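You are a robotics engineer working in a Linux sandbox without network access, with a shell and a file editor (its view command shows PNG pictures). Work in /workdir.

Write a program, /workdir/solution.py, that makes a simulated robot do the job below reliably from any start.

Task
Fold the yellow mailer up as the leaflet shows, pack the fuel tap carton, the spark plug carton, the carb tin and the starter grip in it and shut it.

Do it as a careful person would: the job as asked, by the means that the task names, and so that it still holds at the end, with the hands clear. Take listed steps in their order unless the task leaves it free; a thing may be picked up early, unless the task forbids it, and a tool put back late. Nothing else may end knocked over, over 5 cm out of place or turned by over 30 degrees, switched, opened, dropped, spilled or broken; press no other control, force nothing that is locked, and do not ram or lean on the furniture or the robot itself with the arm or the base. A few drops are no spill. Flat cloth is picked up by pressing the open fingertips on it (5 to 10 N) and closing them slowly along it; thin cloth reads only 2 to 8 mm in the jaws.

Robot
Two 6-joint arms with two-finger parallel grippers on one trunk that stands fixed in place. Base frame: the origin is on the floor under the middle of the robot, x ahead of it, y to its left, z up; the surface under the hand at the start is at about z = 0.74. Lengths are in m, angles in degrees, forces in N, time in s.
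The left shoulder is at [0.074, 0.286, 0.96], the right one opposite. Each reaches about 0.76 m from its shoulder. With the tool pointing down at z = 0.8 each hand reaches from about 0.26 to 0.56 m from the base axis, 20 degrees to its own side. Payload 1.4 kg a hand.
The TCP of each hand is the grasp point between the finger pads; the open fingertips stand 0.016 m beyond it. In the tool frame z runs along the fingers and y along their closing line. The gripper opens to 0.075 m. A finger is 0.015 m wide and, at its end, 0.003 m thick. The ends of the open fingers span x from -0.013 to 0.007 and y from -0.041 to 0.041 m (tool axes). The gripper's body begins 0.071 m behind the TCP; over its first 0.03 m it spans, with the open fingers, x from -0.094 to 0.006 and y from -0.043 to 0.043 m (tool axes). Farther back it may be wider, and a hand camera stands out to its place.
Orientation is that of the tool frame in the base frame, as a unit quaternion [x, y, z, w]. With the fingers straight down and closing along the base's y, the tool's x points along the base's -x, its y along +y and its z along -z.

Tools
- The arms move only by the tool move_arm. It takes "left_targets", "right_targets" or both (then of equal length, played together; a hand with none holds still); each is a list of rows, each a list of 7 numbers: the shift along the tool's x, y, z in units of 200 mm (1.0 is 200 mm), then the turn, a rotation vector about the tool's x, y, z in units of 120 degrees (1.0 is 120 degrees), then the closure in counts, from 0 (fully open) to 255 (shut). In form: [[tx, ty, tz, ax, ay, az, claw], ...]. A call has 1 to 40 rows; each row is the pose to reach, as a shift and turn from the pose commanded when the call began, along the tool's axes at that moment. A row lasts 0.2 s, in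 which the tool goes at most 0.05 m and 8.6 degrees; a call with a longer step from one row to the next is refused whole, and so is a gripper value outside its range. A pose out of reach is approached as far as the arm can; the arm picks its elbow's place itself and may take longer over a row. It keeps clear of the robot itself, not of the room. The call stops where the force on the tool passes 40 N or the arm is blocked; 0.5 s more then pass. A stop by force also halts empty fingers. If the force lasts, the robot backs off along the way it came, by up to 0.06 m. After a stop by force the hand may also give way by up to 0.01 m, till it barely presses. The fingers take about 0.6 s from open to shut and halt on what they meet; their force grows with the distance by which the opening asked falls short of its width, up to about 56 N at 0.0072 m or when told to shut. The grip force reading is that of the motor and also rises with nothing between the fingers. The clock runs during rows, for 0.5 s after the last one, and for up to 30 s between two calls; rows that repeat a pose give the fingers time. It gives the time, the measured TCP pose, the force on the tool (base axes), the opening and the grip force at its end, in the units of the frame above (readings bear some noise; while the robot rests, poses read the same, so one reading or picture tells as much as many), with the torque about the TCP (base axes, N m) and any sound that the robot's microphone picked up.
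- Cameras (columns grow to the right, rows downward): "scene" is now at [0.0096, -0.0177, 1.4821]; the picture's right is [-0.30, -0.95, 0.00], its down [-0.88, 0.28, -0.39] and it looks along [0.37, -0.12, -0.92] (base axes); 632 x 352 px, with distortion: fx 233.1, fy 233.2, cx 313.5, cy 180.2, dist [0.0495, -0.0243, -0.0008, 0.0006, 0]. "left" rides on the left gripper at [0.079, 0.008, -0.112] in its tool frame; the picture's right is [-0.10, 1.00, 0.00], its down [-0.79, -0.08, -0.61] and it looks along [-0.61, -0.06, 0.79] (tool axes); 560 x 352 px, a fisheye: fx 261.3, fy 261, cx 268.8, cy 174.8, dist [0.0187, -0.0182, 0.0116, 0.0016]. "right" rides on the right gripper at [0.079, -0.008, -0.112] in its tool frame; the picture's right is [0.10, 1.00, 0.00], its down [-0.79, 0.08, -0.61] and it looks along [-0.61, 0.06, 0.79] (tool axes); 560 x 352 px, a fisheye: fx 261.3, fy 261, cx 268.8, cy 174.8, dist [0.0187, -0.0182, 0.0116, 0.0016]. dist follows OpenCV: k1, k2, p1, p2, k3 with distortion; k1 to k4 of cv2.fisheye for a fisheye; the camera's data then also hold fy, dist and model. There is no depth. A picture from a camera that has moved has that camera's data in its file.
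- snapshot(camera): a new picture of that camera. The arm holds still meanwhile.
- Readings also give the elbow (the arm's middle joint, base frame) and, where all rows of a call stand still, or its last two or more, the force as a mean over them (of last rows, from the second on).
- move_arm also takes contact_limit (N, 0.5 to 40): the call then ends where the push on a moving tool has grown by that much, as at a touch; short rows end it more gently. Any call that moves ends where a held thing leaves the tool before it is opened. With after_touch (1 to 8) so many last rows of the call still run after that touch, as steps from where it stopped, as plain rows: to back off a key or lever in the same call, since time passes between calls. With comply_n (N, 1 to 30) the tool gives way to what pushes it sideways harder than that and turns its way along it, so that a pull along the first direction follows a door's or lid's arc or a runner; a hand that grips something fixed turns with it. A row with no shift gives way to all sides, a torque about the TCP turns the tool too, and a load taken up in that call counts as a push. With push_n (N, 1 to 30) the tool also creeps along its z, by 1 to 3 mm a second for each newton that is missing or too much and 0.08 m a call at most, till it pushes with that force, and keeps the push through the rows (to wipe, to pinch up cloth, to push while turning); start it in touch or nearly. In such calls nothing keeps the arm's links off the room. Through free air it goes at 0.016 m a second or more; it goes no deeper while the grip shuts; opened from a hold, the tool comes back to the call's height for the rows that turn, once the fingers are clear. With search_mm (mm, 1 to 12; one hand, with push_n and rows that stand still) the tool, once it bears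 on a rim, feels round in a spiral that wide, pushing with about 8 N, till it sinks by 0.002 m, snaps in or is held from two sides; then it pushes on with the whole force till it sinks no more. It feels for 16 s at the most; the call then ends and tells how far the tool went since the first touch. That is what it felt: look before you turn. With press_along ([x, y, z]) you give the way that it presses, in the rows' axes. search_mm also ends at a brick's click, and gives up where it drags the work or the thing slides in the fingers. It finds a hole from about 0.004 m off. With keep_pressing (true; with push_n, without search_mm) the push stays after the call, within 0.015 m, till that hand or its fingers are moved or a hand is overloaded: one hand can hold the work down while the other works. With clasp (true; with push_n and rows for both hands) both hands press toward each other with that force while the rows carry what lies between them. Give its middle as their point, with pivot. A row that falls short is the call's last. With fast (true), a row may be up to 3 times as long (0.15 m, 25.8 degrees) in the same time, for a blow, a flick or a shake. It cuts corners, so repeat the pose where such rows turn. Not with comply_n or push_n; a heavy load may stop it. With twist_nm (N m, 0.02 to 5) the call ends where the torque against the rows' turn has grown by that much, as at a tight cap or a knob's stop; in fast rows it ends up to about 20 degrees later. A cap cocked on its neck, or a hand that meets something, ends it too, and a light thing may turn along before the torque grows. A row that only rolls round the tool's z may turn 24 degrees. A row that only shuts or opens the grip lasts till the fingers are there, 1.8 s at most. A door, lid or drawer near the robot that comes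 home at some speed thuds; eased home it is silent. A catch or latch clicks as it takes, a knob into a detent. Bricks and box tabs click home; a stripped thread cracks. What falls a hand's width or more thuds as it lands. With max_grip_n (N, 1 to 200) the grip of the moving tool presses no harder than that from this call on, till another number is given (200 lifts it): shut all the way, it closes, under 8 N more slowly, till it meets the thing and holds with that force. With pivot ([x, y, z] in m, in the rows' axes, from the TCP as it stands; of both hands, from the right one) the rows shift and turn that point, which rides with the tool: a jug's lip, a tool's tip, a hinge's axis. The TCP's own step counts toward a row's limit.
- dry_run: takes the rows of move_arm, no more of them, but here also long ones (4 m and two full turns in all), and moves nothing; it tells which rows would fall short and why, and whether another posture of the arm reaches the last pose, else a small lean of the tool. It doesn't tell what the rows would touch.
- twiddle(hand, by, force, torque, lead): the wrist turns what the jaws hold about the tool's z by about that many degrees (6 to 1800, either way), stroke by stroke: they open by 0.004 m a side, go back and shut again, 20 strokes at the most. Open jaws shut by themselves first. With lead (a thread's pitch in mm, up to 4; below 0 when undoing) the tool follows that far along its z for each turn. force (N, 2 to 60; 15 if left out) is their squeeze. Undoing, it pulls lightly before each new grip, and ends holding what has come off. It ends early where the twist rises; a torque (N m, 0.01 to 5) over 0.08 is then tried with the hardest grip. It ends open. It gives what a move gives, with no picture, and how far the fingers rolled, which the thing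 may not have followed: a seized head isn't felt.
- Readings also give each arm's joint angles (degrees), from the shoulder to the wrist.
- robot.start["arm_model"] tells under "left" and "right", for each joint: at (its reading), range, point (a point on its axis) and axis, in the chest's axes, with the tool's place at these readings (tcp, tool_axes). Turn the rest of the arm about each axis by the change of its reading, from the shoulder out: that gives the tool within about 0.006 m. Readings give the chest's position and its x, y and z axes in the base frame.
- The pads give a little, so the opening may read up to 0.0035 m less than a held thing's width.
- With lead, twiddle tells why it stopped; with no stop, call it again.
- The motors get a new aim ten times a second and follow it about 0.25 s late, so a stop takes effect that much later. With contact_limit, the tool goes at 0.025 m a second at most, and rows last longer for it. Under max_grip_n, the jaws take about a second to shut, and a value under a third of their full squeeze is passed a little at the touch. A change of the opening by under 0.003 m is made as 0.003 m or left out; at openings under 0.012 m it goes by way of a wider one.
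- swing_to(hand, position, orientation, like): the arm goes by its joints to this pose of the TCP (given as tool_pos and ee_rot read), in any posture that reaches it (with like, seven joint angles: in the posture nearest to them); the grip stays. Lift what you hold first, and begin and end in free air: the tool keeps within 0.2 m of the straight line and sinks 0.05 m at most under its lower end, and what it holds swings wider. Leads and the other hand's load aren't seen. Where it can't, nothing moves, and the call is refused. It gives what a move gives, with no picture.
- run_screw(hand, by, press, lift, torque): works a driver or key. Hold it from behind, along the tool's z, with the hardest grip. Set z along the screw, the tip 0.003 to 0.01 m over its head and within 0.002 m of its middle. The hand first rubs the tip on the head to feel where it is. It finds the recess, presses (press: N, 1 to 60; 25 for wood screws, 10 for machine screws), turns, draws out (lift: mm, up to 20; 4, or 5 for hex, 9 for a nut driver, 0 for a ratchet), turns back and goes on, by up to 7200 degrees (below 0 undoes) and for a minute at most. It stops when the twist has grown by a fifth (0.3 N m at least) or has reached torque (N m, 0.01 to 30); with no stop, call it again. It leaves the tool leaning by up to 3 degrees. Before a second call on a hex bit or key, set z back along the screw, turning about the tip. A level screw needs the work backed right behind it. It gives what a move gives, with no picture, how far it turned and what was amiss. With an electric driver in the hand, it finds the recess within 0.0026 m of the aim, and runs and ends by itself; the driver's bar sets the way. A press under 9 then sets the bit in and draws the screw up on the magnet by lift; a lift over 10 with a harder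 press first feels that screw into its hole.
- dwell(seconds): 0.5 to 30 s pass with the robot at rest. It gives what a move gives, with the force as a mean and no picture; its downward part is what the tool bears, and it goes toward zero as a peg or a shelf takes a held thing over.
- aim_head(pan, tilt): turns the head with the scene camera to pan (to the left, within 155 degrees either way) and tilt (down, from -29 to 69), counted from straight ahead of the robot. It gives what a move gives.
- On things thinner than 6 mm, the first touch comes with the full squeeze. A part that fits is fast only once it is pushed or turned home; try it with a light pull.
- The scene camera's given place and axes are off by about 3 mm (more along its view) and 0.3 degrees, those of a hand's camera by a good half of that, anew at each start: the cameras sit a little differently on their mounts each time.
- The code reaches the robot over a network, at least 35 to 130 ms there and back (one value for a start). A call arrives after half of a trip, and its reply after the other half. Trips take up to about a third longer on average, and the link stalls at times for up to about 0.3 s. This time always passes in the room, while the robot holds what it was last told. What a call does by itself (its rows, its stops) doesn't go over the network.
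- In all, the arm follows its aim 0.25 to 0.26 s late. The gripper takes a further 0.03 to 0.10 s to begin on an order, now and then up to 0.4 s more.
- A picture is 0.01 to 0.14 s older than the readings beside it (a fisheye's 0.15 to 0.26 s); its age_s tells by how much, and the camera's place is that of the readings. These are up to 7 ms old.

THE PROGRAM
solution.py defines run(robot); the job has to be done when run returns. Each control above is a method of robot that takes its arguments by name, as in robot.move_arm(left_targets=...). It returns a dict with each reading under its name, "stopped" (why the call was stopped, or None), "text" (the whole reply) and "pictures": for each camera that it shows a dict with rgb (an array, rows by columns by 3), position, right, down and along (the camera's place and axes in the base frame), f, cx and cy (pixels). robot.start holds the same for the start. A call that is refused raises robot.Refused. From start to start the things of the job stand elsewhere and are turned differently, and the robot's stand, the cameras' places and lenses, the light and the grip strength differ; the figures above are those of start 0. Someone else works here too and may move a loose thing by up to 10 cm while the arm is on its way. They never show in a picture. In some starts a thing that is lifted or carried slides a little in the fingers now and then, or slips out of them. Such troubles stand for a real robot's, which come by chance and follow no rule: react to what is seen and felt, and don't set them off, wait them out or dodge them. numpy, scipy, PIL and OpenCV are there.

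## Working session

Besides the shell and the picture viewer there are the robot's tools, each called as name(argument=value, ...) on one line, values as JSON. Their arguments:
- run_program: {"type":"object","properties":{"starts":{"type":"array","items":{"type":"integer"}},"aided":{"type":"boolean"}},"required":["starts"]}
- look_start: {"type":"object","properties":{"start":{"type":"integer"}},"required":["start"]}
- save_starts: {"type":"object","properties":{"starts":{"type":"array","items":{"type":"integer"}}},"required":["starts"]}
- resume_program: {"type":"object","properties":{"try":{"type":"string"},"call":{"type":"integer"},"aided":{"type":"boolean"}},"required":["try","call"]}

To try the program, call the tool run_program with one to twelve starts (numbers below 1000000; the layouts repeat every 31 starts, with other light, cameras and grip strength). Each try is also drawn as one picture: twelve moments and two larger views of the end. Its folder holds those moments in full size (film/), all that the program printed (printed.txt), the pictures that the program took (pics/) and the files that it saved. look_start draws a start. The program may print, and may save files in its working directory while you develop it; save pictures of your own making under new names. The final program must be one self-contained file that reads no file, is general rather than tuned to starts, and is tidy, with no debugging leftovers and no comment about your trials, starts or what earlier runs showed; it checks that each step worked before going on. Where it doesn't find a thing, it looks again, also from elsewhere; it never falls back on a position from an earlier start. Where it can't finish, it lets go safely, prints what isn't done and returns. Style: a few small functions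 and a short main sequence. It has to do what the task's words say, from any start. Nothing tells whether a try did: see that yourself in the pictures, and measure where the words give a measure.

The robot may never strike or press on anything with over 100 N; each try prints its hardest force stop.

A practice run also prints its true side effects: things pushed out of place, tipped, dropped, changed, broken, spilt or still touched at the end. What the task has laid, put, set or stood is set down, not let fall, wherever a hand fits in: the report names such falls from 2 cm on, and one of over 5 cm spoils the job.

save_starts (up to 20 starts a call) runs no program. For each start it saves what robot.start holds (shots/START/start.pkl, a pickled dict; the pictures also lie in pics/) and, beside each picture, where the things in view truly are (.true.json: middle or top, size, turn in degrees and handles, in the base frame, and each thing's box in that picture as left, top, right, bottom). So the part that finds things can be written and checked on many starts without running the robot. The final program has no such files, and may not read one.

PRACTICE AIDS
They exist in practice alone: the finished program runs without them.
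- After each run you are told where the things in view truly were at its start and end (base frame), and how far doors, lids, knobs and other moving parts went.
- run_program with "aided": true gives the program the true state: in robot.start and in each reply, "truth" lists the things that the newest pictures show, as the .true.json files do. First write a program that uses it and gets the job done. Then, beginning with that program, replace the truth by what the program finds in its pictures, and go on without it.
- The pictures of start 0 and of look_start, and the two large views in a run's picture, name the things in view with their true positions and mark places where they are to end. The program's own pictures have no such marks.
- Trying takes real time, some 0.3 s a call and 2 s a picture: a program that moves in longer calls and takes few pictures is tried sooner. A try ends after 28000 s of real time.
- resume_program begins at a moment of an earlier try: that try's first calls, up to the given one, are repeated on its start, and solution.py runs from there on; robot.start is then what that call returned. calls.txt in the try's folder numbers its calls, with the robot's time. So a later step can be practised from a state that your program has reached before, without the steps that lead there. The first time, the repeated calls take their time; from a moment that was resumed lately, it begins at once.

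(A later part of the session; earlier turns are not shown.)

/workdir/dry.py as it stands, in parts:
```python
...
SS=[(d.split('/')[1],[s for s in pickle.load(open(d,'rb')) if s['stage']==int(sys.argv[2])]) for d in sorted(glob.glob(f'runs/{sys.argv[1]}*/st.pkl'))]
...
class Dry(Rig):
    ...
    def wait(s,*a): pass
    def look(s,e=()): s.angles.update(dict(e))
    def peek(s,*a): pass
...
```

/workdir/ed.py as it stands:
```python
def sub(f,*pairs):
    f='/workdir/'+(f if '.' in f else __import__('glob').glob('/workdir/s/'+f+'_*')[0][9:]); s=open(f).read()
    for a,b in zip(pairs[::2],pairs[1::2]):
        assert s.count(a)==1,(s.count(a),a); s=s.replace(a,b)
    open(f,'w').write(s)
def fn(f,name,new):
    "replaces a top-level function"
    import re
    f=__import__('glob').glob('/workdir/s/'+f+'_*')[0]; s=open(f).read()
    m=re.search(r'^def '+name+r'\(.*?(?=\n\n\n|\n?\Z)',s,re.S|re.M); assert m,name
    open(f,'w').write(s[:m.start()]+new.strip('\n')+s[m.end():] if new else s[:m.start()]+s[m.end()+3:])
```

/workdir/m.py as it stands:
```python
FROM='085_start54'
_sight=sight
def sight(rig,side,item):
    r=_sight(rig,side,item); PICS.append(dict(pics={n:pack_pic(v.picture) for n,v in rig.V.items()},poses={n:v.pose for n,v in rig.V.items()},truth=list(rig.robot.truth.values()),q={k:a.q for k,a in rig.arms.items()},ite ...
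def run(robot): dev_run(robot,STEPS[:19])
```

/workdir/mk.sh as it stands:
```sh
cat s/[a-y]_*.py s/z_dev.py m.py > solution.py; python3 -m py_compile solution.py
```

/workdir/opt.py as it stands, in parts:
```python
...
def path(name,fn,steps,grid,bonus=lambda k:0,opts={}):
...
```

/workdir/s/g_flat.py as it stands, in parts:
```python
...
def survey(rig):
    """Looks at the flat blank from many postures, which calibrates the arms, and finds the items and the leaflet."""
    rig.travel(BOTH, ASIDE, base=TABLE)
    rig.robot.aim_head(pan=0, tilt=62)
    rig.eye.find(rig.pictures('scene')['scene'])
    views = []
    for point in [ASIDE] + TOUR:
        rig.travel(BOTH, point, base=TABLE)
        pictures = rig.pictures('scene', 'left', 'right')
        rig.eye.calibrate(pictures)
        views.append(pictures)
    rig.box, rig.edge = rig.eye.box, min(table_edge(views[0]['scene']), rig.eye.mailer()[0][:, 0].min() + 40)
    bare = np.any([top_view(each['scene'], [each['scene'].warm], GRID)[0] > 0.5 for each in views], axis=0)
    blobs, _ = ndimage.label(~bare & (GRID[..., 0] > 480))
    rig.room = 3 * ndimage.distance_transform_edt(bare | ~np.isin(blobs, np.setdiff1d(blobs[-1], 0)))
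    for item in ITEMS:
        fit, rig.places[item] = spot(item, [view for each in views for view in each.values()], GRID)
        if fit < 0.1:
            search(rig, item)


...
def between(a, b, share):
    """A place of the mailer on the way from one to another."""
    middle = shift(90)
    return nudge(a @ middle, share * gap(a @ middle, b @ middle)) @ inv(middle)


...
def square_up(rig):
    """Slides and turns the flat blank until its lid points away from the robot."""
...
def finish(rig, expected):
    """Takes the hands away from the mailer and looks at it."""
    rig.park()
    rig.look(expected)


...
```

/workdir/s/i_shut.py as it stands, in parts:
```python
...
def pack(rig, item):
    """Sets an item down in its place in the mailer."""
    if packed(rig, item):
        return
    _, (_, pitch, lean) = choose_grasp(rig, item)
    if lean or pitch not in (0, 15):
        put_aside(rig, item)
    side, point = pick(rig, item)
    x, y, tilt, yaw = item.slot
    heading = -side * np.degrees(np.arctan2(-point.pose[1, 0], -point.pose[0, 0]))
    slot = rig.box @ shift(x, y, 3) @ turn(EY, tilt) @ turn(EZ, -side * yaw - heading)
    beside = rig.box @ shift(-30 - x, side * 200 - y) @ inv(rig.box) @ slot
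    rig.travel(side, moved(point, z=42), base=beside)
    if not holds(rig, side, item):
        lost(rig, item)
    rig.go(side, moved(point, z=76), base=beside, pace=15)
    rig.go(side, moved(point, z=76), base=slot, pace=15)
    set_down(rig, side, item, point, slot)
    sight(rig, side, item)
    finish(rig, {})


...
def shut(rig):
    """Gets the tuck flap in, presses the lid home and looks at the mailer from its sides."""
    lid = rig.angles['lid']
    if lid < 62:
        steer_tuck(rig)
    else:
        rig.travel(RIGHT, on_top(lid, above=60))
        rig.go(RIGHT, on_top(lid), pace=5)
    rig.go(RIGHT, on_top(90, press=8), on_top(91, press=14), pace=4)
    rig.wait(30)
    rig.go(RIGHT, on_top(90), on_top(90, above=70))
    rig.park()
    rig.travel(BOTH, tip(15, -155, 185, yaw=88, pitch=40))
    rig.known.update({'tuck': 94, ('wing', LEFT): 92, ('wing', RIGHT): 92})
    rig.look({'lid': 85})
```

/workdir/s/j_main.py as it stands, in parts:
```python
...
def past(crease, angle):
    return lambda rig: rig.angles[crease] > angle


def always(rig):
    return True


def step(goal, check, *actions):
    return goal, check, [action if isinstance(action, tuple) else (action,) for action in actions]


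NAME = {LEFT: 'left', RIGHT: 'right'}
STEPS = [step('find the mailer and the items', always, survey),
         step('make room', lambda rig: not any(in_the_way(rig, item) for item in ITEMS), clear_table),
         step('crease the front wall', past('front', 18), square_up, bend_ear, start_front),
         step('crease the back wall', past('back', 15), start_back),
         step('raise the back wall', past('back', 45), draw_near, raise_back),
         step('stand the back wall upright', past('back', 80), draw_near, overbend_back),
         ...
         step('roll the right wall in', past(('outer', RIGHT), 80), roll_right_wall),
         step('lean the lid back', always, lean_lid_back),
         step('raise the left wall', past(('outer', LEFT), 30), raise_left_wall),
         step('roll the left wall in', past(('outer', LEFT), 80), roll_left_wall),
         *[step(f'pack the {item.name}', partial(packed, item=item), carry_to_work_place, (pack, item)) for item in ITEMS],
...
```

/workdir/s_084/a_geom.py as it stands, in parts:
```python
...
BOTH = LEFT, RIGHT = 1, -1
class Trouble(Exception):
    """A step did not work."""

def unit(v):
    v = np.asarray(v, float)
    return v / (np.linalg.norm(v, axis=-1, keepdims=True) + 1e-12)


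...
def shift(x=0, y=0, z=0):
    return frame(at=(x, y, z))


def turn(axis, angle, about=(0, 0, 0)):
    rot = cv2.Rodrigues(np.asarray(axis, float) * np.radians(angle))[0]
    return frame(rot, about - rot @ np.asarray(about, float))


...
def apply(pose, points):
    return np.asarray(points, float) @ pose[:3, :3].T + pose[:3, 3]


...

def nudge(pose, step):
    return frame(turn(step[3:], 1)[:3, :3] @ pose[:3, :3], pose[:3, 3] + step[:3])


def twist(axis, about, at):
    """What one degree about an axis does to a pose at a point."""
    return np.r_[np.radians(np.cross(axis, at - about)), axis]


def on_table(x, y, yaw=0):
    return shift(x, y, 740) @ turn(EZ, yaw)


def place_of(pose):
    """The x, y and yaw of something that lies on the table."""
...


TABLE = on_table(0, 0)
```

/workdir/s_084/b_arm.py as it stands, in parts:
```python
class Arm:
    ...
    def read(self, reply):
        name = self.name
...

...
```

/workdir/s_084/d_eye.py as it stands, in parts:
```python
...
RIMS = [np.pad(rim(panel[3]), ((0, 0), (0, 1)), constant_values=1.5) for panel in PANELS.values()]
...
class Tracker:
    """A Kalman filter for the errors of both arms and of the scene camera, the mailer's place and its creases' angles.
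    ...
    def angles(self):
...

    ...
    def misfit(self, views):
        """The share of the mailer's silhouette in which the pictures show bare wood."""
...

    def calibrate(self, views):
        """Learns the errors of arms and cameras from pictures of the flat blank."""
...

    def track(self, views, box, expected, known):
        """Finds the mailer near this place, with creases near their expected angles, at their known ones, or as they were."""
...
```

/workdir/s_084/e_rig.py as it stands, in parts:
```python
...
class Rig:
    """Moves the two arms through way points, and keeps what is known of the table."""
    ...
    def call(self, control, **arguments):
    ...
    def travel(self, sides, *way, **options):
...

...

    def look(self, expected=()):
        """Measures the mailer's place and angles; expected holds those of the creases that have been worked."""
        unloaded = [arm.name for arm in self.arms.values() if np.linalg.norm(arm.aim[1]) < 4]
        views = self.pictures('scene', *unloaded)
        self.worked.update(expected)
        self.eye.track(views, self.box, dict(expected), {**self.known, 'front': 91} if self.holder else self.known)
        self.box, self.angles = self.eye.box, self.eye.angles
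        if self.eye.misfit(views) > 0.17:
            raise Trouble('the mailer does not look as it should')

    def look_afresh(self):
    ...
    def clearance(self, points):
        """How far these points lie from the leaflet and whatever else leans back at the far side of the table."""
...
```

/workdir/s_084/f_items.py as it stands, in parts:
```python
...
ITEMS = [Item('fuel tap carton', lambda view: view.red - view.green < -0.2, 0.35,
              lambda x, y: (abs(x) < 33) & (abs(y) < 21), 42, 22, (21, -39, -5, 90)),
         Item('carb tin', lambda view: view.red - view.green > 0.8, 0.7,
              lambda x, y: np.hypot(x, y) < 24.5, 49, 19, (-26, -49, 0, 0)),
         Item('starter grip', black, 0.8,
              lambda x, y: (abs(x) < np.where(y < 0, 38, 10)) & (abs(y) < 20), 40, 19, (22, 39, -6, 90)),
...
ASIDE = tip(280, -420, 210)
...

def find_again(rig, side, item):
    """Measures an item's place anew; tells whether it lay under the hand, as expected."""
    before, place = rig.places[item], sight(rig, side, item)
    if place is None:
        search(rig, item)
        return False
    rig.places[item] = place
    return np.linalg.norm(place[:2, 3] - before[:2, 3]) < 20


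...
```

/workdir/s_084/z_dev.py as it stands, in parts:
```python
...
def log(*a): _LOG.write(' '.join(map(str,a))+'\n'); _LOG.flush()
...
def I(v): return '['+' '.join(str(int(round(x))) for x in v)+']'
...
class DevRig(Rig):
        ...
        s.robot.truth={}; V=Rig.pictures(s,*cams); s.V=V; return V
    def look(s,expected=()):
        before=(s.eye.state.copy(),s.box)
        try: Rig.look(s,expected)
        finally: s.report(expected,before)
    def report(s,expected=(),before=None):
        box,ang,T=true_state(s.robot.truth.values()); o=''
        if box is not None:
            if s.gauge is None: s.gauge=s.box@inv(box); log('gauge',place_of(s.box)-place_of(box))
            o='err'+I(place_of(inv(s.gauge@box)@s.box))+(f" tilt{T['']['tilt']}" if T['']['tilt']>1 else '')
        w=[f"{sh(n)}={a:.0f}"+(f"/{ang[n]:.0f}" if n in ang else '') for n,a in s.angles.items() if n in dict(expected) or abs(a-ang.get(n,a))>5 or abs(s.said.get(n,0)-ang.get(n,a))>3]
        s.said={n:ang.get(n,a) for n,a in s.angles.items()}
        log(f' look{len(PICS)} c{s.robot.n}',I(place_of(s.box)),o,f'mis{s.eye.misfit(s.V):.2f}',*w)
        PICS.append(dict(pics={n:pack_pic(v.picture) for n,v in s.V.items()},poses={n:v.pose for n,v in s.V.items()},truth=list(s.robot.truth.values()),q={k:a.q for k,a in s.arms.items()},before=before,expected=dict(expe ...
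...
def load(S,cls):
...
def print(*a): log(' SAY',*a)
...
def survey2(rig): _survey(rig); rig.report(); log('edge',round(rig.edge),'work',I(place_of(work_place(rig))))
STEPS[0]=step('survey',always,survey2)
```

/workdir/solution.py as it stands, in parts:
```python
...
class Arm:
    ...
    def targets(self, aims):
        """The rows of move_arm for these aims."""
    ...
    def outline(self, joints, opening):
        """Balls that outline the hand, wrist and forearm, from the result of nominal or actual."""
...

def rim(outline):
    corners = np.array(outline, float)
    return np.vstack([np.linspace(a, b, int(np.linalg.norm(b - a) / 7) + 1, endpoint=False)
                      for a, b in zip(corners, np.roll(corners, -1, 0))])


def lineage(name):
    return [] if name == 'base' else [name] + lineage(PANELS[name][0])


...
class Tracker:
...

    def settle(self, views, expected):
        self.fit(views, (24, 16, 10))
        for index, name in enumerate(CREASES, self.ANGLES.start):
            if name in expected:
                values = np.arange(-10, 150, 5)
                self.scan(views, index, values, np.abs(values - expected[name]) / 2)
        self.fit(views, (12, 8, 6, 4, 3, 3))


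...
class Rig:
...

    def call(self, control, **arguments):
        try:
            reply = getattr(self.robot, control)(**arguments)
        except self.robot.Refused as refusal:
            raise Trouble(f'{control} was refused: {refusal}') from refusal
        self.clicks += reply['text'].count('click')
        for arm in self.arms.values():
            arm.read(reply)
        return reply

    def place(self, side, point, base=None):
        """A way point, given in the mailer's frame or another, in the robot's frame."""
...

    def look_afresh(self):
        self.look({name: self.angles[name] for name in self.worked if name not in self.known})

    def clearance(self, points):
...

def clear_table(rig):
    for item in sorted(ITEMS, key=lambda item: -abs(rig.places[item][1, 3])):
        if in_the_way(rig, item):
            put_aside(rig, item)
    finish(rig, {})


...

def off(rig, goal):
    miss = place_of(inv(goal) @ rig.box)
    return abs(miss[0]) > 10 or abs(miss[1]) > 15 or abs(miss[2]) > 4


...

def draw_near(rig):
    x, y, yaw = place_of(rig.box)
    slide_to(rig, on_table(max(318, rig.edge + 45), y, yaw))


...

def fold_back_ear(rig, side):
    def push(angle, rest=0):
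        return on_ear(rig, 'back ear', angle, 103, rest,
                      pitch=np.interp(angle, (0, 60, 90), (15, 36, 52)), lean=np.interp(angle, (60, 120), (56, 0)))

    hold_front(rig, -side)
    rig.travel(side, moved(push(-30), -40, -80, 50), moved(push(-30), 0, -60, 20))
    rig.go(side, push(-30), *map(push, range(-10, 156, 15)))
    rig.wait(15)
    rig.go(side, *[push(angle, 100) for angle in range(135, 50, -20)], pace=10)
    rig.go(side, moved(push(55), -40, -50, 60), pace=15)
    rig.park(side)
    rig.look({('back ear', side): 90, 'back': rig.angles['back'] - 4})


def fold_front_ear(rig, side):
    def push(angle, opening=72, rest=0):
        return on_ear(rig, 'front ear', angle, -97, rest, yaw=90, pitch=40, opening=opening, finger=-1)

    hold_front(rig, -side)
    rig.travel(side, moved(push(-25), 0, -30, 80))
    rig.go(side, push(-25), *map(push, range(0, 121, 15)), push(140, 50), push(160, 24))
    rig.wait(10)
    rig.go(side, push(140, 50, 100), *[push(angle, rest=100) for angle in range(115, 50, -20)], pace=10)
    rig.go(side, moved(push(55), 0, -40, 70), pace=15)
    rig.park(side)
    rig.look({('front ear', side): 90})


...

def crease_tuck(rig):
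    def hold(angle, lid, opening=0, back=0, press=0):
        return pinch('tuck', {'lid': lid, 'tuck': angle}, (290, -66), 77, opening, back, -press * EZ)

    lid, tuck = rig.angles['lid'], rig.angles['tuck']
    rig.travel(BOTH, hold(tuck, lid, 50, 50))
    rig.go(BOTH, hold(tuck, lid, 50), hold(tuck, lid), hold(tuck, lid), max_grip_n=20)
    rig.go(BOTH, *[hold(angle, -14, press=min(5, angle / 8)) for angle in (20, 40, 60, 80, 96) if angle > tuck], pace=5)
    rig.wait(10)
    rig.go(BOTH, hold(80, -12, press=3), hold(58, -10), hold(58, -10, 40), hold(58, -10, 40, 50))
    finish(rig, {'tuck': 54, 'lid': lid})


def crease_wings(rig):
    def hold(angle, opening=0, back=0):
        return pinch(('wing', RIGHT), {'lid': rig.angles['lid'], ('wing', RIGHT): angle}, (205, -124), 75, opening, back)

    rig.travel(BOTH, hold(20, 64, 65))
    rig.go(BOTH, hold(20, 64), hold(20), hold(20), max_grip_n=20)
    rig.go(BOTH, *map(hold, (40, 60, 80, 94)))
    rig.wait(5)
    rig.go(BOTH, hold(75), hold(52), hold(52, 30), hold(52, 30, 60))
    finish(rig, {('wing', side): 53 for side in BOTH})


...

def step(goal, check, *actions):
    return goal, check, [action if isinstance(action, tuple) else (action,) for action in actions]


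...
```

resume_program(try="085_start54", call=446, aided=true)

```text
start 54: the program ran to its end; ended at 1038 s after 101 calls; force stops 0; side effects: none; picture: runs/086_start54/film.png
truly, at the start (base frame, m): yellow mailer middle [0.356, -0.014, 0.741], turned -94.0 degrees; fuel tap carton middle [0.324, -0.367, 0.751], turned 76.0 degrees; yellow mailer inside top [0.36, -0.014, 0.743], turned -94.0 degrees; spark plug carton middle [0.386, 0.325, 0.751], turned -69.0 degrees; carb tin middle [0.591, -0.381, 0.749], turned -37.0 degrees; starter grip middle [0.579, 0.271, 0.749], turned -95.0 degrees; yellow mailer left front ear middle [0.269, 0.128, 0.741], turned to -0.0 degrees (shut 90.0, open 0.0); yellow mailer left outer wall middle [0.366, 0.126, 0.741], turned to 0.0 degrees (shut 90.0, open 0.0); yellow mailer left wall top middle [0.369, 0.161, 0.741], turned to 0.0 degrees (shut 90.0, open 0.0); yellow mailer left inner wall middle [0.372, 0.195, 0.741], turned to 0.0 degrees (shut 90.0, open 0.0); yellow mailer front wall middle [0.258, -0.006, 0.741], turned to 0.0 degrees (shut 90.0, open 0.0); yellow mailer right outer wall middle [0.345, -0.153, 0.741], turned to 0.0 degrees (shut 90.0, open 0.0); yellow mailer left back ear middle [0.462, 0.114, 0.741], turned to 0.0 degrees (shut 90.0, open 0.0); yellow mailer right front ear middle [0.249, -0.141, 0.741], turned to -0.0 degrees (shut 90.0, open 0.0); yellow mailer right wall top middle [0.343, -0.188, 0.741], turned to 0.0 degrees (shut 90.0, open 0.0); yellow mailer right inner wall middle [0.34, -0.222, 0.741], turned to 0.0 degrees (shut 90.0, open 0.0)
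truly, at the end (base frame, m): yellow mailer middle [0.411, 0.002, 0.741], turned -90.0 degrees; fuel tap carton middle [0.429, -0.038, 0.754], turned 89.0 degrees; yellow mailer inside top [0.415, 0.002, 0.743], turned -90.0 degrees; spark plug carton middle [0.384, 0.032, 0.754], turned -90.0 degrees; carb tin middle [0.382, -0.047, 0.752], turned -34.0 degrees; starter grip middle [0.429, 0.038, 0.752], turned 90.0 degrees; yellow mailer left wall top middle [0.41, 0.107, 0.805], turned to 82.7 degrees (shut 90.0, open 0.0); yellow mailer right wall top middle [0.411, -0.104, 0.805], turned to 82.7 degrees (shut 90.0, open 0.0); yellow mailer left lid wing middle [0.488, 0.123, 0.87], turned to 0.9 degrees (shut 90.0, open 0.0); yellow mailer right lid wing middle [0.489, -0.119, 0.87], turned to 1.2 degrees (shut 90.0, open 0.0); yellow mailer left outer wall middle [0.41, 0.11, 0.773], turned to 89.6 degrees (shut 90.0, open 0.0); yellow mailer right outer wall middle [0.411, -0.107, 0.773], turned to 89.6 degrees (shut 90.0, open 0.0); yellow mailer left inner wall middle [0.41, 0.103, 0.774], turned to 96.6 degrees (shut 90.0, open 0.0); yellow mailer right inner wall middle [0.411, -0.1, 0.774], turned to 96.6 degrees (shut 90.0, open 0.0); yellow mailer front wall middle [0.344, 0.001, 0.773], turned to 89.8 degrees (shut 90.0, open 0.0); yellow mailer lid middle [0.488, 0.002, 0.869], turned to -8.6 degrees (shut 90.0, open 0.0)
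truly, parts that move: yellow mailer left front ear turns from 90 (shut) to 0 (open) degrees: -0 at the start, -0 to 172 on the way, 89.6 at the end; yellow mailer left outer wall turns from 90 (shut) to 0 (open) degrees: 0 at the start, -6.8 to 90.5 on the way, 89.6 at the end; yellow mailer left wall top turns from 90 (shut) to 0 (open) degrees: 0 at the start, -0.2 to 99 on the way, 82.7 at the end; yellow mailer left inner wall turns from 90 (shut) to 0 (open) degrees: 0 at the start, 0 to 110 on the way, 96.6 at the end; yellow mailer front wall turns from 90 (shut) to 0 (open) degrees: 0 at the start, 0 to 92.1 on the way, 89.8 at the end; yellow mailer right outer wall turns from 90 (shut) to 0 (open) degrees: 0 at the start, -0.1 to 90.8 on the way, 89.6 at the end; yellow mailer left back ear turns from 90 (shut) to 0 (open) degrees: 0 at the start, -29.8 to 157.7 on the way, 89.6 at the end; yellow mailer right front ear turns from 90 (shut) to 0 (open) degrees: -0 at the start, -0 to 171.6 on the way, 89.6 at the end
```

```bash
cd /workdir; grep -v '^  \.' runs/086*/log.txt | cut -c1-120; ls runs/086*/pics | head -50
```

```text
resume dt 0.0
 look0 c455 [415 0 0] err[0 -1 1] mis0.03
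 spot 458 fuel  0.85 [335 -455 3] err[6 -1 3]
 spot 472 fuel  0.88 [434 -31 87] err[9 -1 -1]
 look3 c477 [415 -1 0] err[0 -1 0] mis0.03
== 15 pack the fuel tap carton c478 t942
 spot 481 carb  0.88 [450 -457 0] err[6 3 36]
 spot 495 carb  0.60 [396 -49 0] err[9 5 35]
 look6 c500 [416 -1 0] err[0 -2 0] mis0.06
== 16 pack the carb tin c501 t974
 spot 504 start 0.86 [449 455 0] err[2 -4 2]
 spot 518 start 0.74 [435 32 -90] err[-4 -2 1]
 look9 c523 [415 -1 0] err[0 -1 1] mis0.07
== 17 pack the starter grip c524 t1006
 spot 527 spark 0.81 [335 454 180] err[0 1 1]
 spot 541 spark 0.79 [389 22 90] err[9 0 1]
 look12 c546 [415 0 0] err[0 -1 1] mis0.07
== 18 pack the spark plug carton c547 t1038
507_scene.json
507_scene.png
508_left.json
508_left.png
509_right.json
509_right.png
512_right.json
512_right.png
526_right.json
526_right.png
529_scene.json
529_scene.png
530_left.json
530_left.png
531_right.json
531_right.png
535_right.json
535_right.png
549_right.json
549_right.png
552_scene.json
552_scene.png
553_left.json
553_left.png
554_right.json
554_right.png
558_left.json
558_left.png
572_left.json
572_left.png
575_scene.json
575_scene.png
576_left.json
576_left.png
577_right.json
577_right.png
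581_left.json
581_left.png
595_left.json
595_left.png
598_scene.json
598_scene.png
599_left.json
599_left.png
600_right.json
600_right.png
```

```bash
cd /workdir; python3 - <<'E'
from ed import *
sub('i','''    sight(rig, side, item)
    finish(rig, {})
''','''    find_again(rig, side, item)
    finish(rig, {})
''')
sub('e','''        if self.eye.misfit(views) > 0.17:
            raise Trouble('the mailer does not look as it should')
''','''        self.confirm(views)

    def confirm(self, views):
        if self.eye.misfit(views) > 0.17:
            raise Trouble('the mailer does not look as it should')
''')
sub('f','''    rig.travel(BOTH, ASIDE, base=TABLE)
    rig.robot.aim_head''','''    rig.eye = Tracker(rig.arms.values())
    rig.travel(BOTH, ASIDE, base=TABLE)
    rig.robot.aim_head''','''        rig.eye.calibrate(pictures)
''','''        rig.eye.calibrate(pictures)
        rig.confirm(pictures)
''')
sub('z',"    def report(s,expected=(),before=None):","""    def confirm(s,V):
        m=s.eye.misfit(V)
        if s.room is None and m>0.04: log(f' survey mis{m:.2f}')
        Rig.confirm(s,V)
    def report(s,expected=(),before=None):""")
E
echo 'def run(robot): dev_run(robot,STEPS)' > m.py; sh mk.sh
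cat > sq.py <<'E'
"sq.py: offline stress test of square_up with made-up places"
import sys; sys.argv=['dry.py',sys.argv[1],'2','0','0']
exec(open('dry.py').read().split('for name,S in SS')[0])
Dry.can_go=lambda *a,**k:True
rng=np.random.default_rng(1)
_drag=drag
def drag(rig,goal,spots,**t):
    rig.nd+=1; rig.worst=min(rig.worst,min(rig.clearance(apply(between(rig.box,goal,s),np.vstack(RIMS))).min() for s in np.linspace(0,1,9))); _drag(rig,goal,spots,**t)
for name,S in SS:
    if not S: continue
    o=[]
    for yaw in (-170,-130,-100,-60,60,100,130,175):
        rig=load(S[0],Dry)
        for _ in range(200):
            b=on_table(rng.uniform(400,500),rng.uniform(-120,120),yaw)@shift(-90)
            P=apply(b,np.vstack(RIMS))
            if rig.clearance(P).min()>10 and P[:,0].min()>rig.edge-60: break
        else: o.append('-'); continue
        rig.box=b; rig.nd=0; rig.worst=999; rig.near=np.full(4,999.)
        try: square_up(rig)
        except Trouble as e: o.append('T')
        o.append(f'{yaw}>{I(place_of(rig.box))}n{rig.nd}c{rig.worst:.0f}a{rig.near[0]:.0f}')
    print(name[9:],*o,flush=True)
E
timeout 550 python3 sq.py 085_start5[2568] 2>&1 | tail
```

```text
52 -170>[345 0 0]n5c145a280 -130>[345 0 0]n4c141a280 -100>[345 0 0]n3c132a280 -60>[345 0 0]n2c98a254 60>[345 0 0]n2c77a245 100>[345 0 0]n3c102a280 130>[345 0 0]n4c102a280 175>[345 0 0]n5c88a271
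55 -170>[345 0 0]n5c32a280 -130>[345 0 0]n4c28a280 -100>[345 0 0]n3c32a280 -60>[345 0 0]n2c41a280 60>[345 0 0]n2c34a256 100>[345 0 0]n3c20a280 130>[345 0 0]n4c20a280 175>[345 0 0]n5c10a279
56 -170>[345 40 0]n5c15a280 -130>[345 40 0]n4c18a280 -100>[345 40 0]n3c15a280 -60>[345 40 0]n2c26a280 60>[345 40 0]n2c11a280 100>[345 40 0]n3c15a280 130>[345 40 0]n4c6a280 175>[345 40 0]n5c6a205
58 -170>[345 80 0]n5c13a280 -130>[345 80 0]n4c15a280 -100>[345 80 0]n3c18a280 -60>[345 80 0]n2c12a280 60>[345 80 0]n2c21a280 100>[345 80 0]n3c0a280 130>[345 80 0]n4c13a280 175>[345 80 0]n5c15a271Traceback (most recent call last):
  File "<stdin>", line 15, in <module>
  File "/workdir/ed.py", line 4, in sub
    assert s.count(a)==1,(s.count(a),a); s=s.replace(a,b)
           ^^^^^^^^^^^^^
AssertionError: (0, '    rig.travel(BOTH, ASIDE, base=TABLE)\n    rig.robot.aim_head')
```

```bash
cd /workdir; python3 - <<'E'
from ed import *
sub('g','''    rig.travel(BOTH, ASIDE, base=TABLE)
    rig.robot.aim_head(pan=0, tilt=62)''','''    rig.eye = Tracker(rig.arms.values())
    rig.travel(BOTH, ASIDE, base=TABLE)
    rig.call('aim_head', pan=0, tilt=62)''','''        rig.eye.calibrate(pictures)
''','''        rig.eye.calibrate(pictures)
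        rig.confirm(pictures)
''')
sub('z',"    def report(s,expected=(),before=None):","""    def confirm(s,V):
        m=s.eye.misfit(V)
        if s.room is None and m>0.04: log(f' survey mis{m:.2f}')
        Rig.confirm(s,V)
    def report(s,expected=(),before=None):""",
"""    def look(s,expected=()):
        before=(s.eye.state.copy(),s.box)
        try: Rig.look(s,expected)""","""    def look(s,expected=(),**k):
        before=(s.eye.state.copy(),s.box)
        try: Rig.look(s,expected,**k)""",
"STEPS[0]=step('survey',always,survey2)","STEPS[0]=step('survey',STEPS[0][1],survey2)")
sub('e','''    def look(self, expected=()):
        """Measures the mailer's place and angles; expected holds those of the creases that have been worked."""
''','''    def look(self, expected=(), hidden=()):
        """Measures the mailer's place and angles, given those expected of worked creases and assumed of hidden ones."""
''','''        self.eye.track(views, self.box, dict(expected), {**self.known, 'front': 91} if self.holder else self.known)
''','''        held = {'front': 91} if self.holder else {}
        self.eye.track(views, self.box, dict(expected), {**self.known, **held, **dict(hidden)})
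''')
sub('i','''    rig.known.update({'tuck': 94, ('wing', LEFT): 92, ('wing', RIGHT): 92})
    rig.look({'lid': 85})
''','''    rig.look({'lid': 85}, hidden={'tuck': 94, ('wing', LEFT): 92, ('wing', RIGHT): 92})
    if rig.angles['lid'] < 62:
        finish(rig, {'lid': rig.angles['lid'], 'tuck': 65})
''')
sub('j','''def always(rig):
    return True


''','',"step('find the mailer and the items', always, survey)","step('find the mailer and the items', lambda rig: len(rig.places) == len(ITEMS), survey)",
'''         step('lean the lid back', always, lean_lid_back),
         step('raise the left wall', past(('outer', LEFT), 30), raise_left_wall),
''','''         step('raise the left wall', past(('outer', LEFT), 30), lean_lid_back, raise_left_wall),
''')
E
sed -i 's/def look(s,e=()): s.angles/def look(s,e=(),**k): s.angles/' dry.py
sh mk.sh; for f in s/[a-y]_*.py; do echo "$f: $(grep -E '^(def|class) ' $f | sed 's/^def //; s/^class //; s/[(:].*//' | tr '\n' ' ')"; done; python3 -m pyflakes --version; python3 -m pycodestyle --version; cat s/[a-y]_*.py | awk 'length>125' | wc -l;  cat s/[a-y]_*.py | awk '{print length}' | sort -n | tail -3
```

```text
s/a_geom.py: Trouble unit frame shift turn inv apply rotvec gap nudge twist on_table place_of 
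s/b_arm.py: Arm apart off_stand camera_pose 
s/c_box.py: mirrored blank_panels panel_poses 
s/d_eye.py: View sample rim lineage Tracker grid top_view 
s/e_rig.py: tip moved Rig 
s/f_items.py: blue black spot search jaws fits choose_grasp sight find_again holds pick set_down lost in_the_way put_aside 
s/g_flat.py: table_edge survey clear_table between drag awkwardness better_places drag_spot square_up hold_down moment finish bend_ear wedge start_front start_back behind_lid raise_back overbend_back work_place off slide_to slide_to_work_place draw_near 
s/h_walls.py: on_front let_go_of_front hold_front on_ear fold_back_ear fold_front_ear chain on_chain raise_chain on_wall roll_chain seat_wall inspect_wall raise_right_wall nudge_back roll_right_wall hold_wall let_go_of_wall lean_lid_back raise_left_wall roll_left_wall carry_to_work_place 
s/i_shut.py: packed pack panel pinch crease_tuck crease_wings flatten_wing on_lid on_top steer_tuck shut 
s/j_main.py: withdraw past step carry_out run 
29
142
142
143
python3.13: No module named pyflakes
python3.13: No module named pycodestyle
```

```bash
cd /workdir; python3 - <<'E'
from ed import *
import glob
s=open('s/a_geom.py').read()
s='''"""Folds the yellow mailer, packs the four items in it and shuts it.

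The arms are soft and read some degrees off, so they are first calibrated against pictures of the flat blank. Creased
card springs back, so each panel is bent well past its place. STEPS, at the end, lists the work with a check for each step.
"""
'''+s.replace('''

def unit(v):''','''

# ---- Geometry ----

def unit(v):''')
open('s/a_geom.py','w').write(s)
for f,t in dict(b='The arms',c="The mailer's shape",d='Seeing the mailer',e='Moving and looking',f='Finding and moving the items',
                g='The flat blank, its front and back walls',h='The ears and the side walls',i='Packing and shutting',j='The job').items():
    p=glob.glob(f's/{f}_*')[0]; s=open(p).read().lstrip('\n')
    open(p,'w').write(f'\n\n# ---- {t} ----\n\n'+s)
sub('a','''def twist(axis, about, at):''','''def twist(axis, about, at):''','''def nudge(pose, step):
''','''def nudge(pose, step):
    """A pose moved by such a shift and turn."""
''')
sub('d','''def rim(outline):
''','''def rim(outline):
    """Closely spaced points round an outline."""
''','''def lineage(name):
''','''def lineage(name):
    """The creases between a panel and the base."""
''','''    def settle(self, views, expected):
''','''    def settle(self, views, expected):
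        """Fits roughly, tries all angles for the expected creases, then fits finely."""
''')
sub('e','''    def call(self, control, **arguments):
''','''    def call(self, control, **arguments):
        """Works a control of the robot and takes in its readings."""
''','''    def look_afresh(self):
''','''    def look_afresh(self):
        """Measures all creases that have been worked and are still free."""
''')
sub('g','''def clear_table(rig):
''','''def clear_table(rig):
    """Moves aside each item that lies where the folding needs room."""
''','''def off(rig, goal):
''','''def off(rig, goal):
    """Whether the mailer stands noticeably off this place."""
''','''def draw_near(rig):
''','''def draw_near(rig):
    """Slides the mailer towards the robot, so that a hand can get behind the lid."""
''')
sub('h','''def fold_back_ear(rig, side):
''','''def fold_back_ear(rig, side):
    """Pushes a back ear round until it springs back to square."""
''','''def fold_front_ear(rig, side):
''','''def fold_front_ear(rig, side):
    """Pushes a front ear round and squeezes it against its wall, so that it springs back to square."""
''')
sub('i','''def crease_tuck(rig):
''','''def crease_tuck(rig):
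    """Pinches the tuck flap from both sides and bends it forward."""
''','''def crease_wings(rig):
''','''def crease_wings(rig):
    """Pinches a wing with each hand and bends both forward."""
''')
sub('j','''def step(goal, check, *actions):
''','''def step(goal, check, *actions):
    """An action is a function of the rig, or such a function with its further arguments."""
''')
E
cat > fin.sh <<'E'
cat /workdir/s/[a-y]_*.py > /workdir/solution.py; python3 -c "import sys; sys.path.insert(0,'/workdir'); import solution" && wc -l /workdir/solution.py
E
sh fin.sh; head -24 solution.py; python3 - <<'E'
import ast,re
src=open('/workdir/solution.py').read(); t=ast.parse(src)
names=[n.name for n in ast.walk(t) if isinstance(n,(ast.FunctionDef,ast.ClassDef))]+[a.asname or a.name for n in ast.walk(t) if isinstance(n,(ast.Import,ast.ImportFrom)) for a in n.names]+[x.id for n in t.body if isinstance(n,ast.Assign) for x in ast.walk(n.targets[0]) if isinstance(x,ast.Name)]
print([n for n in set(names) if len(re.findall(r'\b'+n+r'\b',src))<2])
E
```

```text
1619 /workdir/solution.py
"""Folds the yellow mailer, packs the four items in it and shuts it.

The arms are soft and read some degrees off, so they are first calibrated against pictures of the flat blank. Creased
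card springs back, so each panel is bent well past its place. STEPS, at the end, lists the work with a check for each step.
"""
import itertools
import re
from collections import namedtuple
from contextlib import suppress
from functools import partial

import cv2
import numpy as np
from scipy import ndimage
from scipy.linalg import block_diag
from scipy.spatial.transform import Rotation

# Lengths are in mm and angles in degrees; a pose is a 4x4 matrix.
EX, EY, EZ = np.eye(3)
SIDE = {'left': 1, 'right': -1}
BOTH = LEFT, RIGHT = 1, -1


class Trouble(Exception):
['run', 'apart']
```

run_program(starts=[1001,1004,1007,1010,1013,1016,1019,1022,1025,1028])

```text
start 1001: the program ran to its end; ended at 1267 s after 601 calls; force stops 0; side effects: none; picture: runs/087_start1001/film.png
truly, at the start (base frame, m): yellow mailer middle [0.309, 0.054, 0.741], turned -111.0 degrees; fuel tap carton middle [0.511, -0.297, 0.751], turned 41.0 degrees; yellow mailer inside top [0.312, 0.052, 0.743], turned -111.0 degrees; spark plug carton middle [0.562, 0.195, 0.751], turned 87.0 degrees; carb tin middle [0.298, -0.351, 0.749], turned -40.0 degrees; starter grip middle [0.421, 0.362, 0.749], turned -117.0 degrees; yellow mailer right outer wall middle [0.259, -0.077, 0.741], turned to 0.0 degrees (shut 90.0, open 0.0); yellow mailer right wall top middle [0.247, -0.11, 0.741], turned to 0.0 degrees (shut 90.0, open 0.0); yellow mailer right inner wall middle [0.235, -0.142, 0.741], turned to 0.0 degrees (shut 90.0, open 0.0); yellow mailer left outer wall middle [0.358, 0.185, 0.741], turned to 0.0 degrees (shut 90.0, open 0.0); yellow mailer right back ear middle [0.352, -0.106, 0.741], turned to 0.0 degrees (shut 90.0, open 0.0); yellow mailer right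 front ear middle [0.17, -0.038, 0.741], turned to -0.0 degrees (shut 90.0, open 0.0); yellow mailer left front ear middle [0.266, 0.214, 0.741], turned to -0.0 degrees (shut 90.0, open 0.0); yellow mailer left wall top middle [0.37, 0.218, 0.741], turned to 0.0 degrees (shut 90.0, open 0.0); yellow mailer front wall middle [0.217, 0.088, 0.741], turned to 0.0 degrees (shut 90.0, open 0.0); yellow mailer left inner wall middle [0.382, 0.25, 0.741], turned to 0.0 degrees (shut 90.0, open 0.0)
truly, at the end (base frame, m): yellow mailer left wall top middle [0.421, 0.102, 0.805], turned to 82.5 degrees (shut 90.0, open 0.0); yellow mailer right wall top middle [0.427, -0.108, 0.805], turned to 83.4 degrees (shut 90.0, open 0.0); yellow mailer left outer wall middle [0.421, 0.106, 0.773], turned to 89.6 degrees (shut 90.0, open 0.0); yellow mailer left lid wing middle [0.421, 0.092, 0.779], turned to 94.9 degrees (shut 90.0, open 0.0); yellow mailer left inner wall middle [0.421, 0.099, 0.774], turned to 96.8 degrees (shut 90.0, open 0.0); yellow mailer right outer wall middle [0.428, -0.111, 0.773], turned to 89.6 degrees (shut 90.0, open 0.0); yellow mailer right lid wing middle [0.427, -0.098, 0.779], turned to 94.8 degrees (shut 90.0, open 0.0); yellow mailer right inner wall middle [0.427, -0.104, 0.774], turned to 95.9 degrees (shut 90.0, open 0.0); yellow mailer lid middle [0.424, -0.003, 0.802], turned to 90.9 degrees (shut 90.0, open 0.0); yellow mailer back wall middle [0.49, -0.001, 0.773], turned to 91.2 degrees (shut 90.0, open 0.0); yellow mailer front wall middle [0.357, -0.005, 0.773], turned to 89.2 degrees (shut 90.0, open 0.0); mailer leaflet middle [0.691, -0.403, 0.873], turned -98.0 degrees
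truly, parts that move: yellow mailer right outer wall turns from 90 (shut) to 0 (open) degrees: 0 at the start, 0 to 90.7 on the way, 89.6 at the end; yellow mailer right wall top turns from 90 (shut) to 0 (open) degrees: 0 at the start, -0.7 to 99.1 on the way, 83.4 at the end; yellow mailer right inner wall turns from 90 (shut) to 0 (open) degrees: 0 at the start, 0 to 110.5 on the way, 95.9 at the end; yellow mailer left outer wall turns from 90 (shut) to 0 (open) degrees: 0 at the start, -7.6 to 90.4 on the way, 89.6 at the end; yellow mailer right back ear turns from 90 (shut) to 0 (open) degrees: 0 at the start, -26.7 to 152.4 on the way, 89.6 at the end; yellow mailer right front ear turns from 90 (shut) to 0 (open) degrees: -0 at the start, -0 to 171.5 on the way, 89.6 at the end; yellow mailer left front ear turns from 90 (shut) to 0 (open) degrees: -0 at the start, -0 to 172 on the way, 89.6 at the end; yellow mailer left wall top turns from 90 (shut) to 0 (open) degrees: 0 at the start, -0.2 to 99.2 on the way, 82.5 at the end
The mailer is folded, packed and shut.

start 1004: the program ran to its end; ended at 1254 s after 567 calls; force stops 0; side effects: none; picture: runs/087_start1004/film.png
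truly, at the start (base frame, m): yellow mailer middle [0.368, -0.016, 0.741], turned -101.0 degrees; fuel tap carton middle [0.549, -0.293, 0.751], turned -96.0 degrees; yellow mailer inside top [0.372, -0.017, 0.743], turned -101.0 degrees; spark plug carton middle [0.325, 0.311, 0.751], turned -103.0 degrees; carb tin middle [0.489, -0.415, 0.749], turned -90.0 degrees; starter grip middle [0.643, 0.193, 0.749], turned -117.0 degrees; yellow mailer left front ear middle [0.298, 0.134, 0.741], turned to -0.0 degrees (shut 90.0, open 0.0); yellow mailer left outer wall middle [0.394, 0.121, 0.741], turned to 0.0 degrees (shut 90.0, open 0.0); yellow mailer front wall middle [0.272, 0.002, 0.741], turned to 0.0 degrees (shut 90.0, open 0.0); yellow mailer left wall top middle [0.401, 0.155, 0.741], turned to 0.0 degrees (shut 90.0, open 0.0); yellow mailer right outer wall middle [0.342, -0.154, 0.741], turned to 0.0 degrees (shut 90.0, open 0.0); yellow mailer left inner wall middle [0.407, 0.189, 0.741], turned to 0.0 degrees (shut 90.0, open 0.0); yellow mailer right front ear middle [0.248, -0.131, 0.741], turned to -0.0 degrees (shut 90.0, open 0.0); yellow mailer right wall top middle [0.335, -0.188, 0.741], turned to 0.0 degrees (shut 90.0, open 0.0); yellow mailer right inner wall middle [0.329, -0.222, 0.741], turned to 0.0 degrees (shut 90.0, open 0.0); yellow mailer left back ear middle [0.488, 0.098, 0.741], turned to 0.0 degrees (shut 90.0, open 0.0)
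truly, at the end (base frame, m): yellow mailer right wall top middle [0.417, -0.109, 0.805], turned to 83.6 degrees (shut 90.0, open 0.0); yellow mailer left wall top middle [0.413, 0.101, 0.805], turned to 82.4 degrees (shut 90.0, open 0.0); yellow mailer right outer wall middle [0.417, -0.113, 0.773], turned to 89.6 degrees (shut 90.0, open 0.0); yellow mailer right lid wing middle [0.417, -0.098, 0.779], turned to 98.2 degrees (shut 90.0, open 0.0); yellow mailer left outer wall middle [0.413, 0.104, 0.773], turned to 89.6 degrees (shut 90.0, open 0.0); yellow mailer left lid wing middle [0.413, 0.09, 0.779], turned to 97.8 degrees (shut 90.0, open 0.0); yellow mailer right inner wall middle [0.417, -0.106, 0.774], turned to 95.8 degrees (shut 90.0, open 0.0); yellow mailer left inner wall middle [0.414, 0.097, 0.774], turned to 96.9 degrees (shut 90.0, open 0.0); yellow mailer lid middle [0.416, -0.004, 0.802], turned to 91.0 degrees (shut 90.0, open 0.0); yellow mailer back wall middle [0.481, -0.003, 0.773], turned to 91.1 degrees (shut 90.0, open 0.0); yellow mailer front wall middle [0.349, -0.005, 0.773], turned to 89.3 degrees (shut 90.0, open 0.0); mailer leaflet middle [0.776, -0.403, 0.873], turned -92.0 degrees
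truly, parts that move: yellow mailer left front ear turns from 90 (shut) to 0 (open) degrees: -0 at the start, -0 to 168.9 on the way, 89.6 at the end; yellow mailer left outer wall turns from 90 (shut) to 0 (open) degrees: 0 at the start, -7.3 to 90.5 on the way, 89.6 at the end; yellow mailer front wall turns from 90 (shut) to 0 (open) degrees: 0 at the start, 0 to 92.1 on the way, 89.3 at the end; yellow mailer left wall top turns from 90 (shut) to 0 (open) degrees: 0 at the start, -0.2 to 99.3 on the way, 82.4 at the end; yellow mailer right outer wall turns from 90 (shut) to 0 (open) degrees: 0 at the start, 0 to 90.7 on the way, 89.6 at the end; yellow mailer left inner wall turns from 90 (shut) to 0 (open) degrees: 0 at the start, 0 to 109.2 on the way, 96.9 at the end; yellow mailer right front ear turns from 90 (shut) to 0 (open) degrees: -0 at the start, -0 to 170.2 on the way, 89.6 at the end; yellow mailer right wall top turns from 90 (shut) to 0 (open) degrees: 0 at the start, -0.8 to 99.1 on the way, 83.6 at the end
The mailer is folded, packed and shut.

start 1007: the program ran to its end; ended at 1260 s after 611 calls; force stops 0; side effects: none; picture: runs/087_start1007/film.png
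truly, at the start (base frame, m): yellow mailer middle [0.39, -0.007, 0.741], turned -73.0 degrees; fuel tap carton middle [0.405, -0.303, 0.751], turned -86.0 degrees; yellow mailer inside top [0.393, -0.006, 0.743], turned -73.0 degrees; spark plug carton middle [0.525, 0.305, 0.751], turned -111.0 degrees; carb tin middle [0.601, -0.168, 0.749], turned 131.0 degrees; starter grip middle [0.295, 0.336, 0.749], turned 158.0 degrees; yellow mailer left inner wall middle [0.328, 0.193, 0.741], turned to 0.0 degrees (shut 90.0, open 0.0); yellow mailer left wall top middle [0.338, 0.16, 0.741], turned to 0.0 degrees (shut 90.0, open 0.0); yellow mailer right front ear middle [0.337, -0.164, 0.741], turned to -0.0 degrees (shut 90.0, open 0.0); yellow mailer left outer wall middle [0.348, 0.127, 0.741], turned to 0.0 degrees (shut 90.0, open 0.0); yellow mailer front wall middle [0.296, -0.036, 0.741], turned to 0.0 degrees (shut 90.0, open 0.0); yellow mailer left back ear middle [0.442, 0.15, 0.741], turned to 0.0 degrees (shut 90.0, open 0.0); yellow mailer right outer wall middle [0.431, -0.141, 0.741], turned to 0.0 degrees (shut 90.0, open 0.0); yellow mailer left front ear middle [0.257, 0.093, 0.741], turned to -0.0 degrees (shut 90.0, open 0.0); yellow mailer right wall top middle [0.441, -0.174, 0.741], turned to 0.0 degrees (shut 90.0, open 0.0); yellow mailer right inner wall middle [0.451, -0.207, 0.741], turned to 0.0 degrees (shut 90.0, open 0.0)
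truly, at the end (base frame, m): yellow mailer left wall top middle [0.412, 0.101, 0.805], turned to 84.0 degrees (shut 90.0, open 0.0); yellow mailer right wall top middle [0.418, -0.11, 0.805], turned to 85.3 degrees (shut 90.0, open 0.0); yellow mailer left outer wall middle [0.412, 0.104, 0.773], turned to 89.6 degrees (shut 90.0, open 0.0); yellow mailer right outer wall middle [0.418, -0.113, 0.773], turned to 89.6 degrees (shut 90.0, open 0.0); yellow mailer right lid wing middle [0.418, -0.098, 0.779], turned to 97.5 degrees (shut 90.0, open 0.0); yellow mailer left lid wing middle [0.412, 0.089, 0.779], turned to 98.7 degrees (shut 90.0, open 0.0); yellow mailer left inner wall middle [0.412, 0.097, 0.774], turned to 95.3 degrees (shut 90.0, open 0.0); yellow mailer right inner wall middle [0.418, -0.106, 0.774], turned to 94.1 degrees (shut 90.0, open 0.0); yellow mailer lid middle [0.416, -0.005, 0.802], turned to 91.1 degrees (shut 90.0, open 0.0); yellow mailer back wall middle [0.481, -0.003, 0.773], turned to 91.0 degrees (shut 90.0, open 0.0); yellow mailer front wall middle [0.348, -0.007, 0.773], turned to 89.4 degrees (shut 90.0, open 0.0); mailer leaflet middle [0.792, -0.34, 0.873], turned -95.0 degrees
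truly, parts that move: yellow mailer left inner wall turns from 90 (shut) to 0 (open) degrees: 0 at the start, 0 to 111.1 on the way, 95.3 at the end; yellow mailer left wall top turns from 90 (shut) to 0 (open) degrees: 0 at the start, -0.2 to 99.4 on the way, 84 at the end; yellow mailer right front ear turns from 90 (shut) to 0 (open) degrees: -0 at the start, -0 to 172 on the way, 89.6 at the end; yellow mailer left outer wall turns from 90 (shut) to 0 (open) degrees: 0 at the start, -6.9 to 90.5 on the way, 89.6 at the end; yellow mailer front wall turns from 90 (shut) to 0 (open) degrees: 0 at the start, 0 to 92.1 on the way, 89.4 at the end; yellow mailer left back ear turns from 90 (shut) to 0 (open) degrees: 0 at the start, -29.2 to 155.8 on the way, 89.6 at the end; yellow mailer right outer wall turns from 90 (shut) to 0 (open) degrees: 0 at the start, 0 to 90.8 on the way, 89.6 at the end; yellow mailer left front ear turns from 90 (shut) to 0 (open) degrees: -0 at the start, -0 to 171.7 on the way, 89.6 at the end
The mailer is folded, packed and shut.

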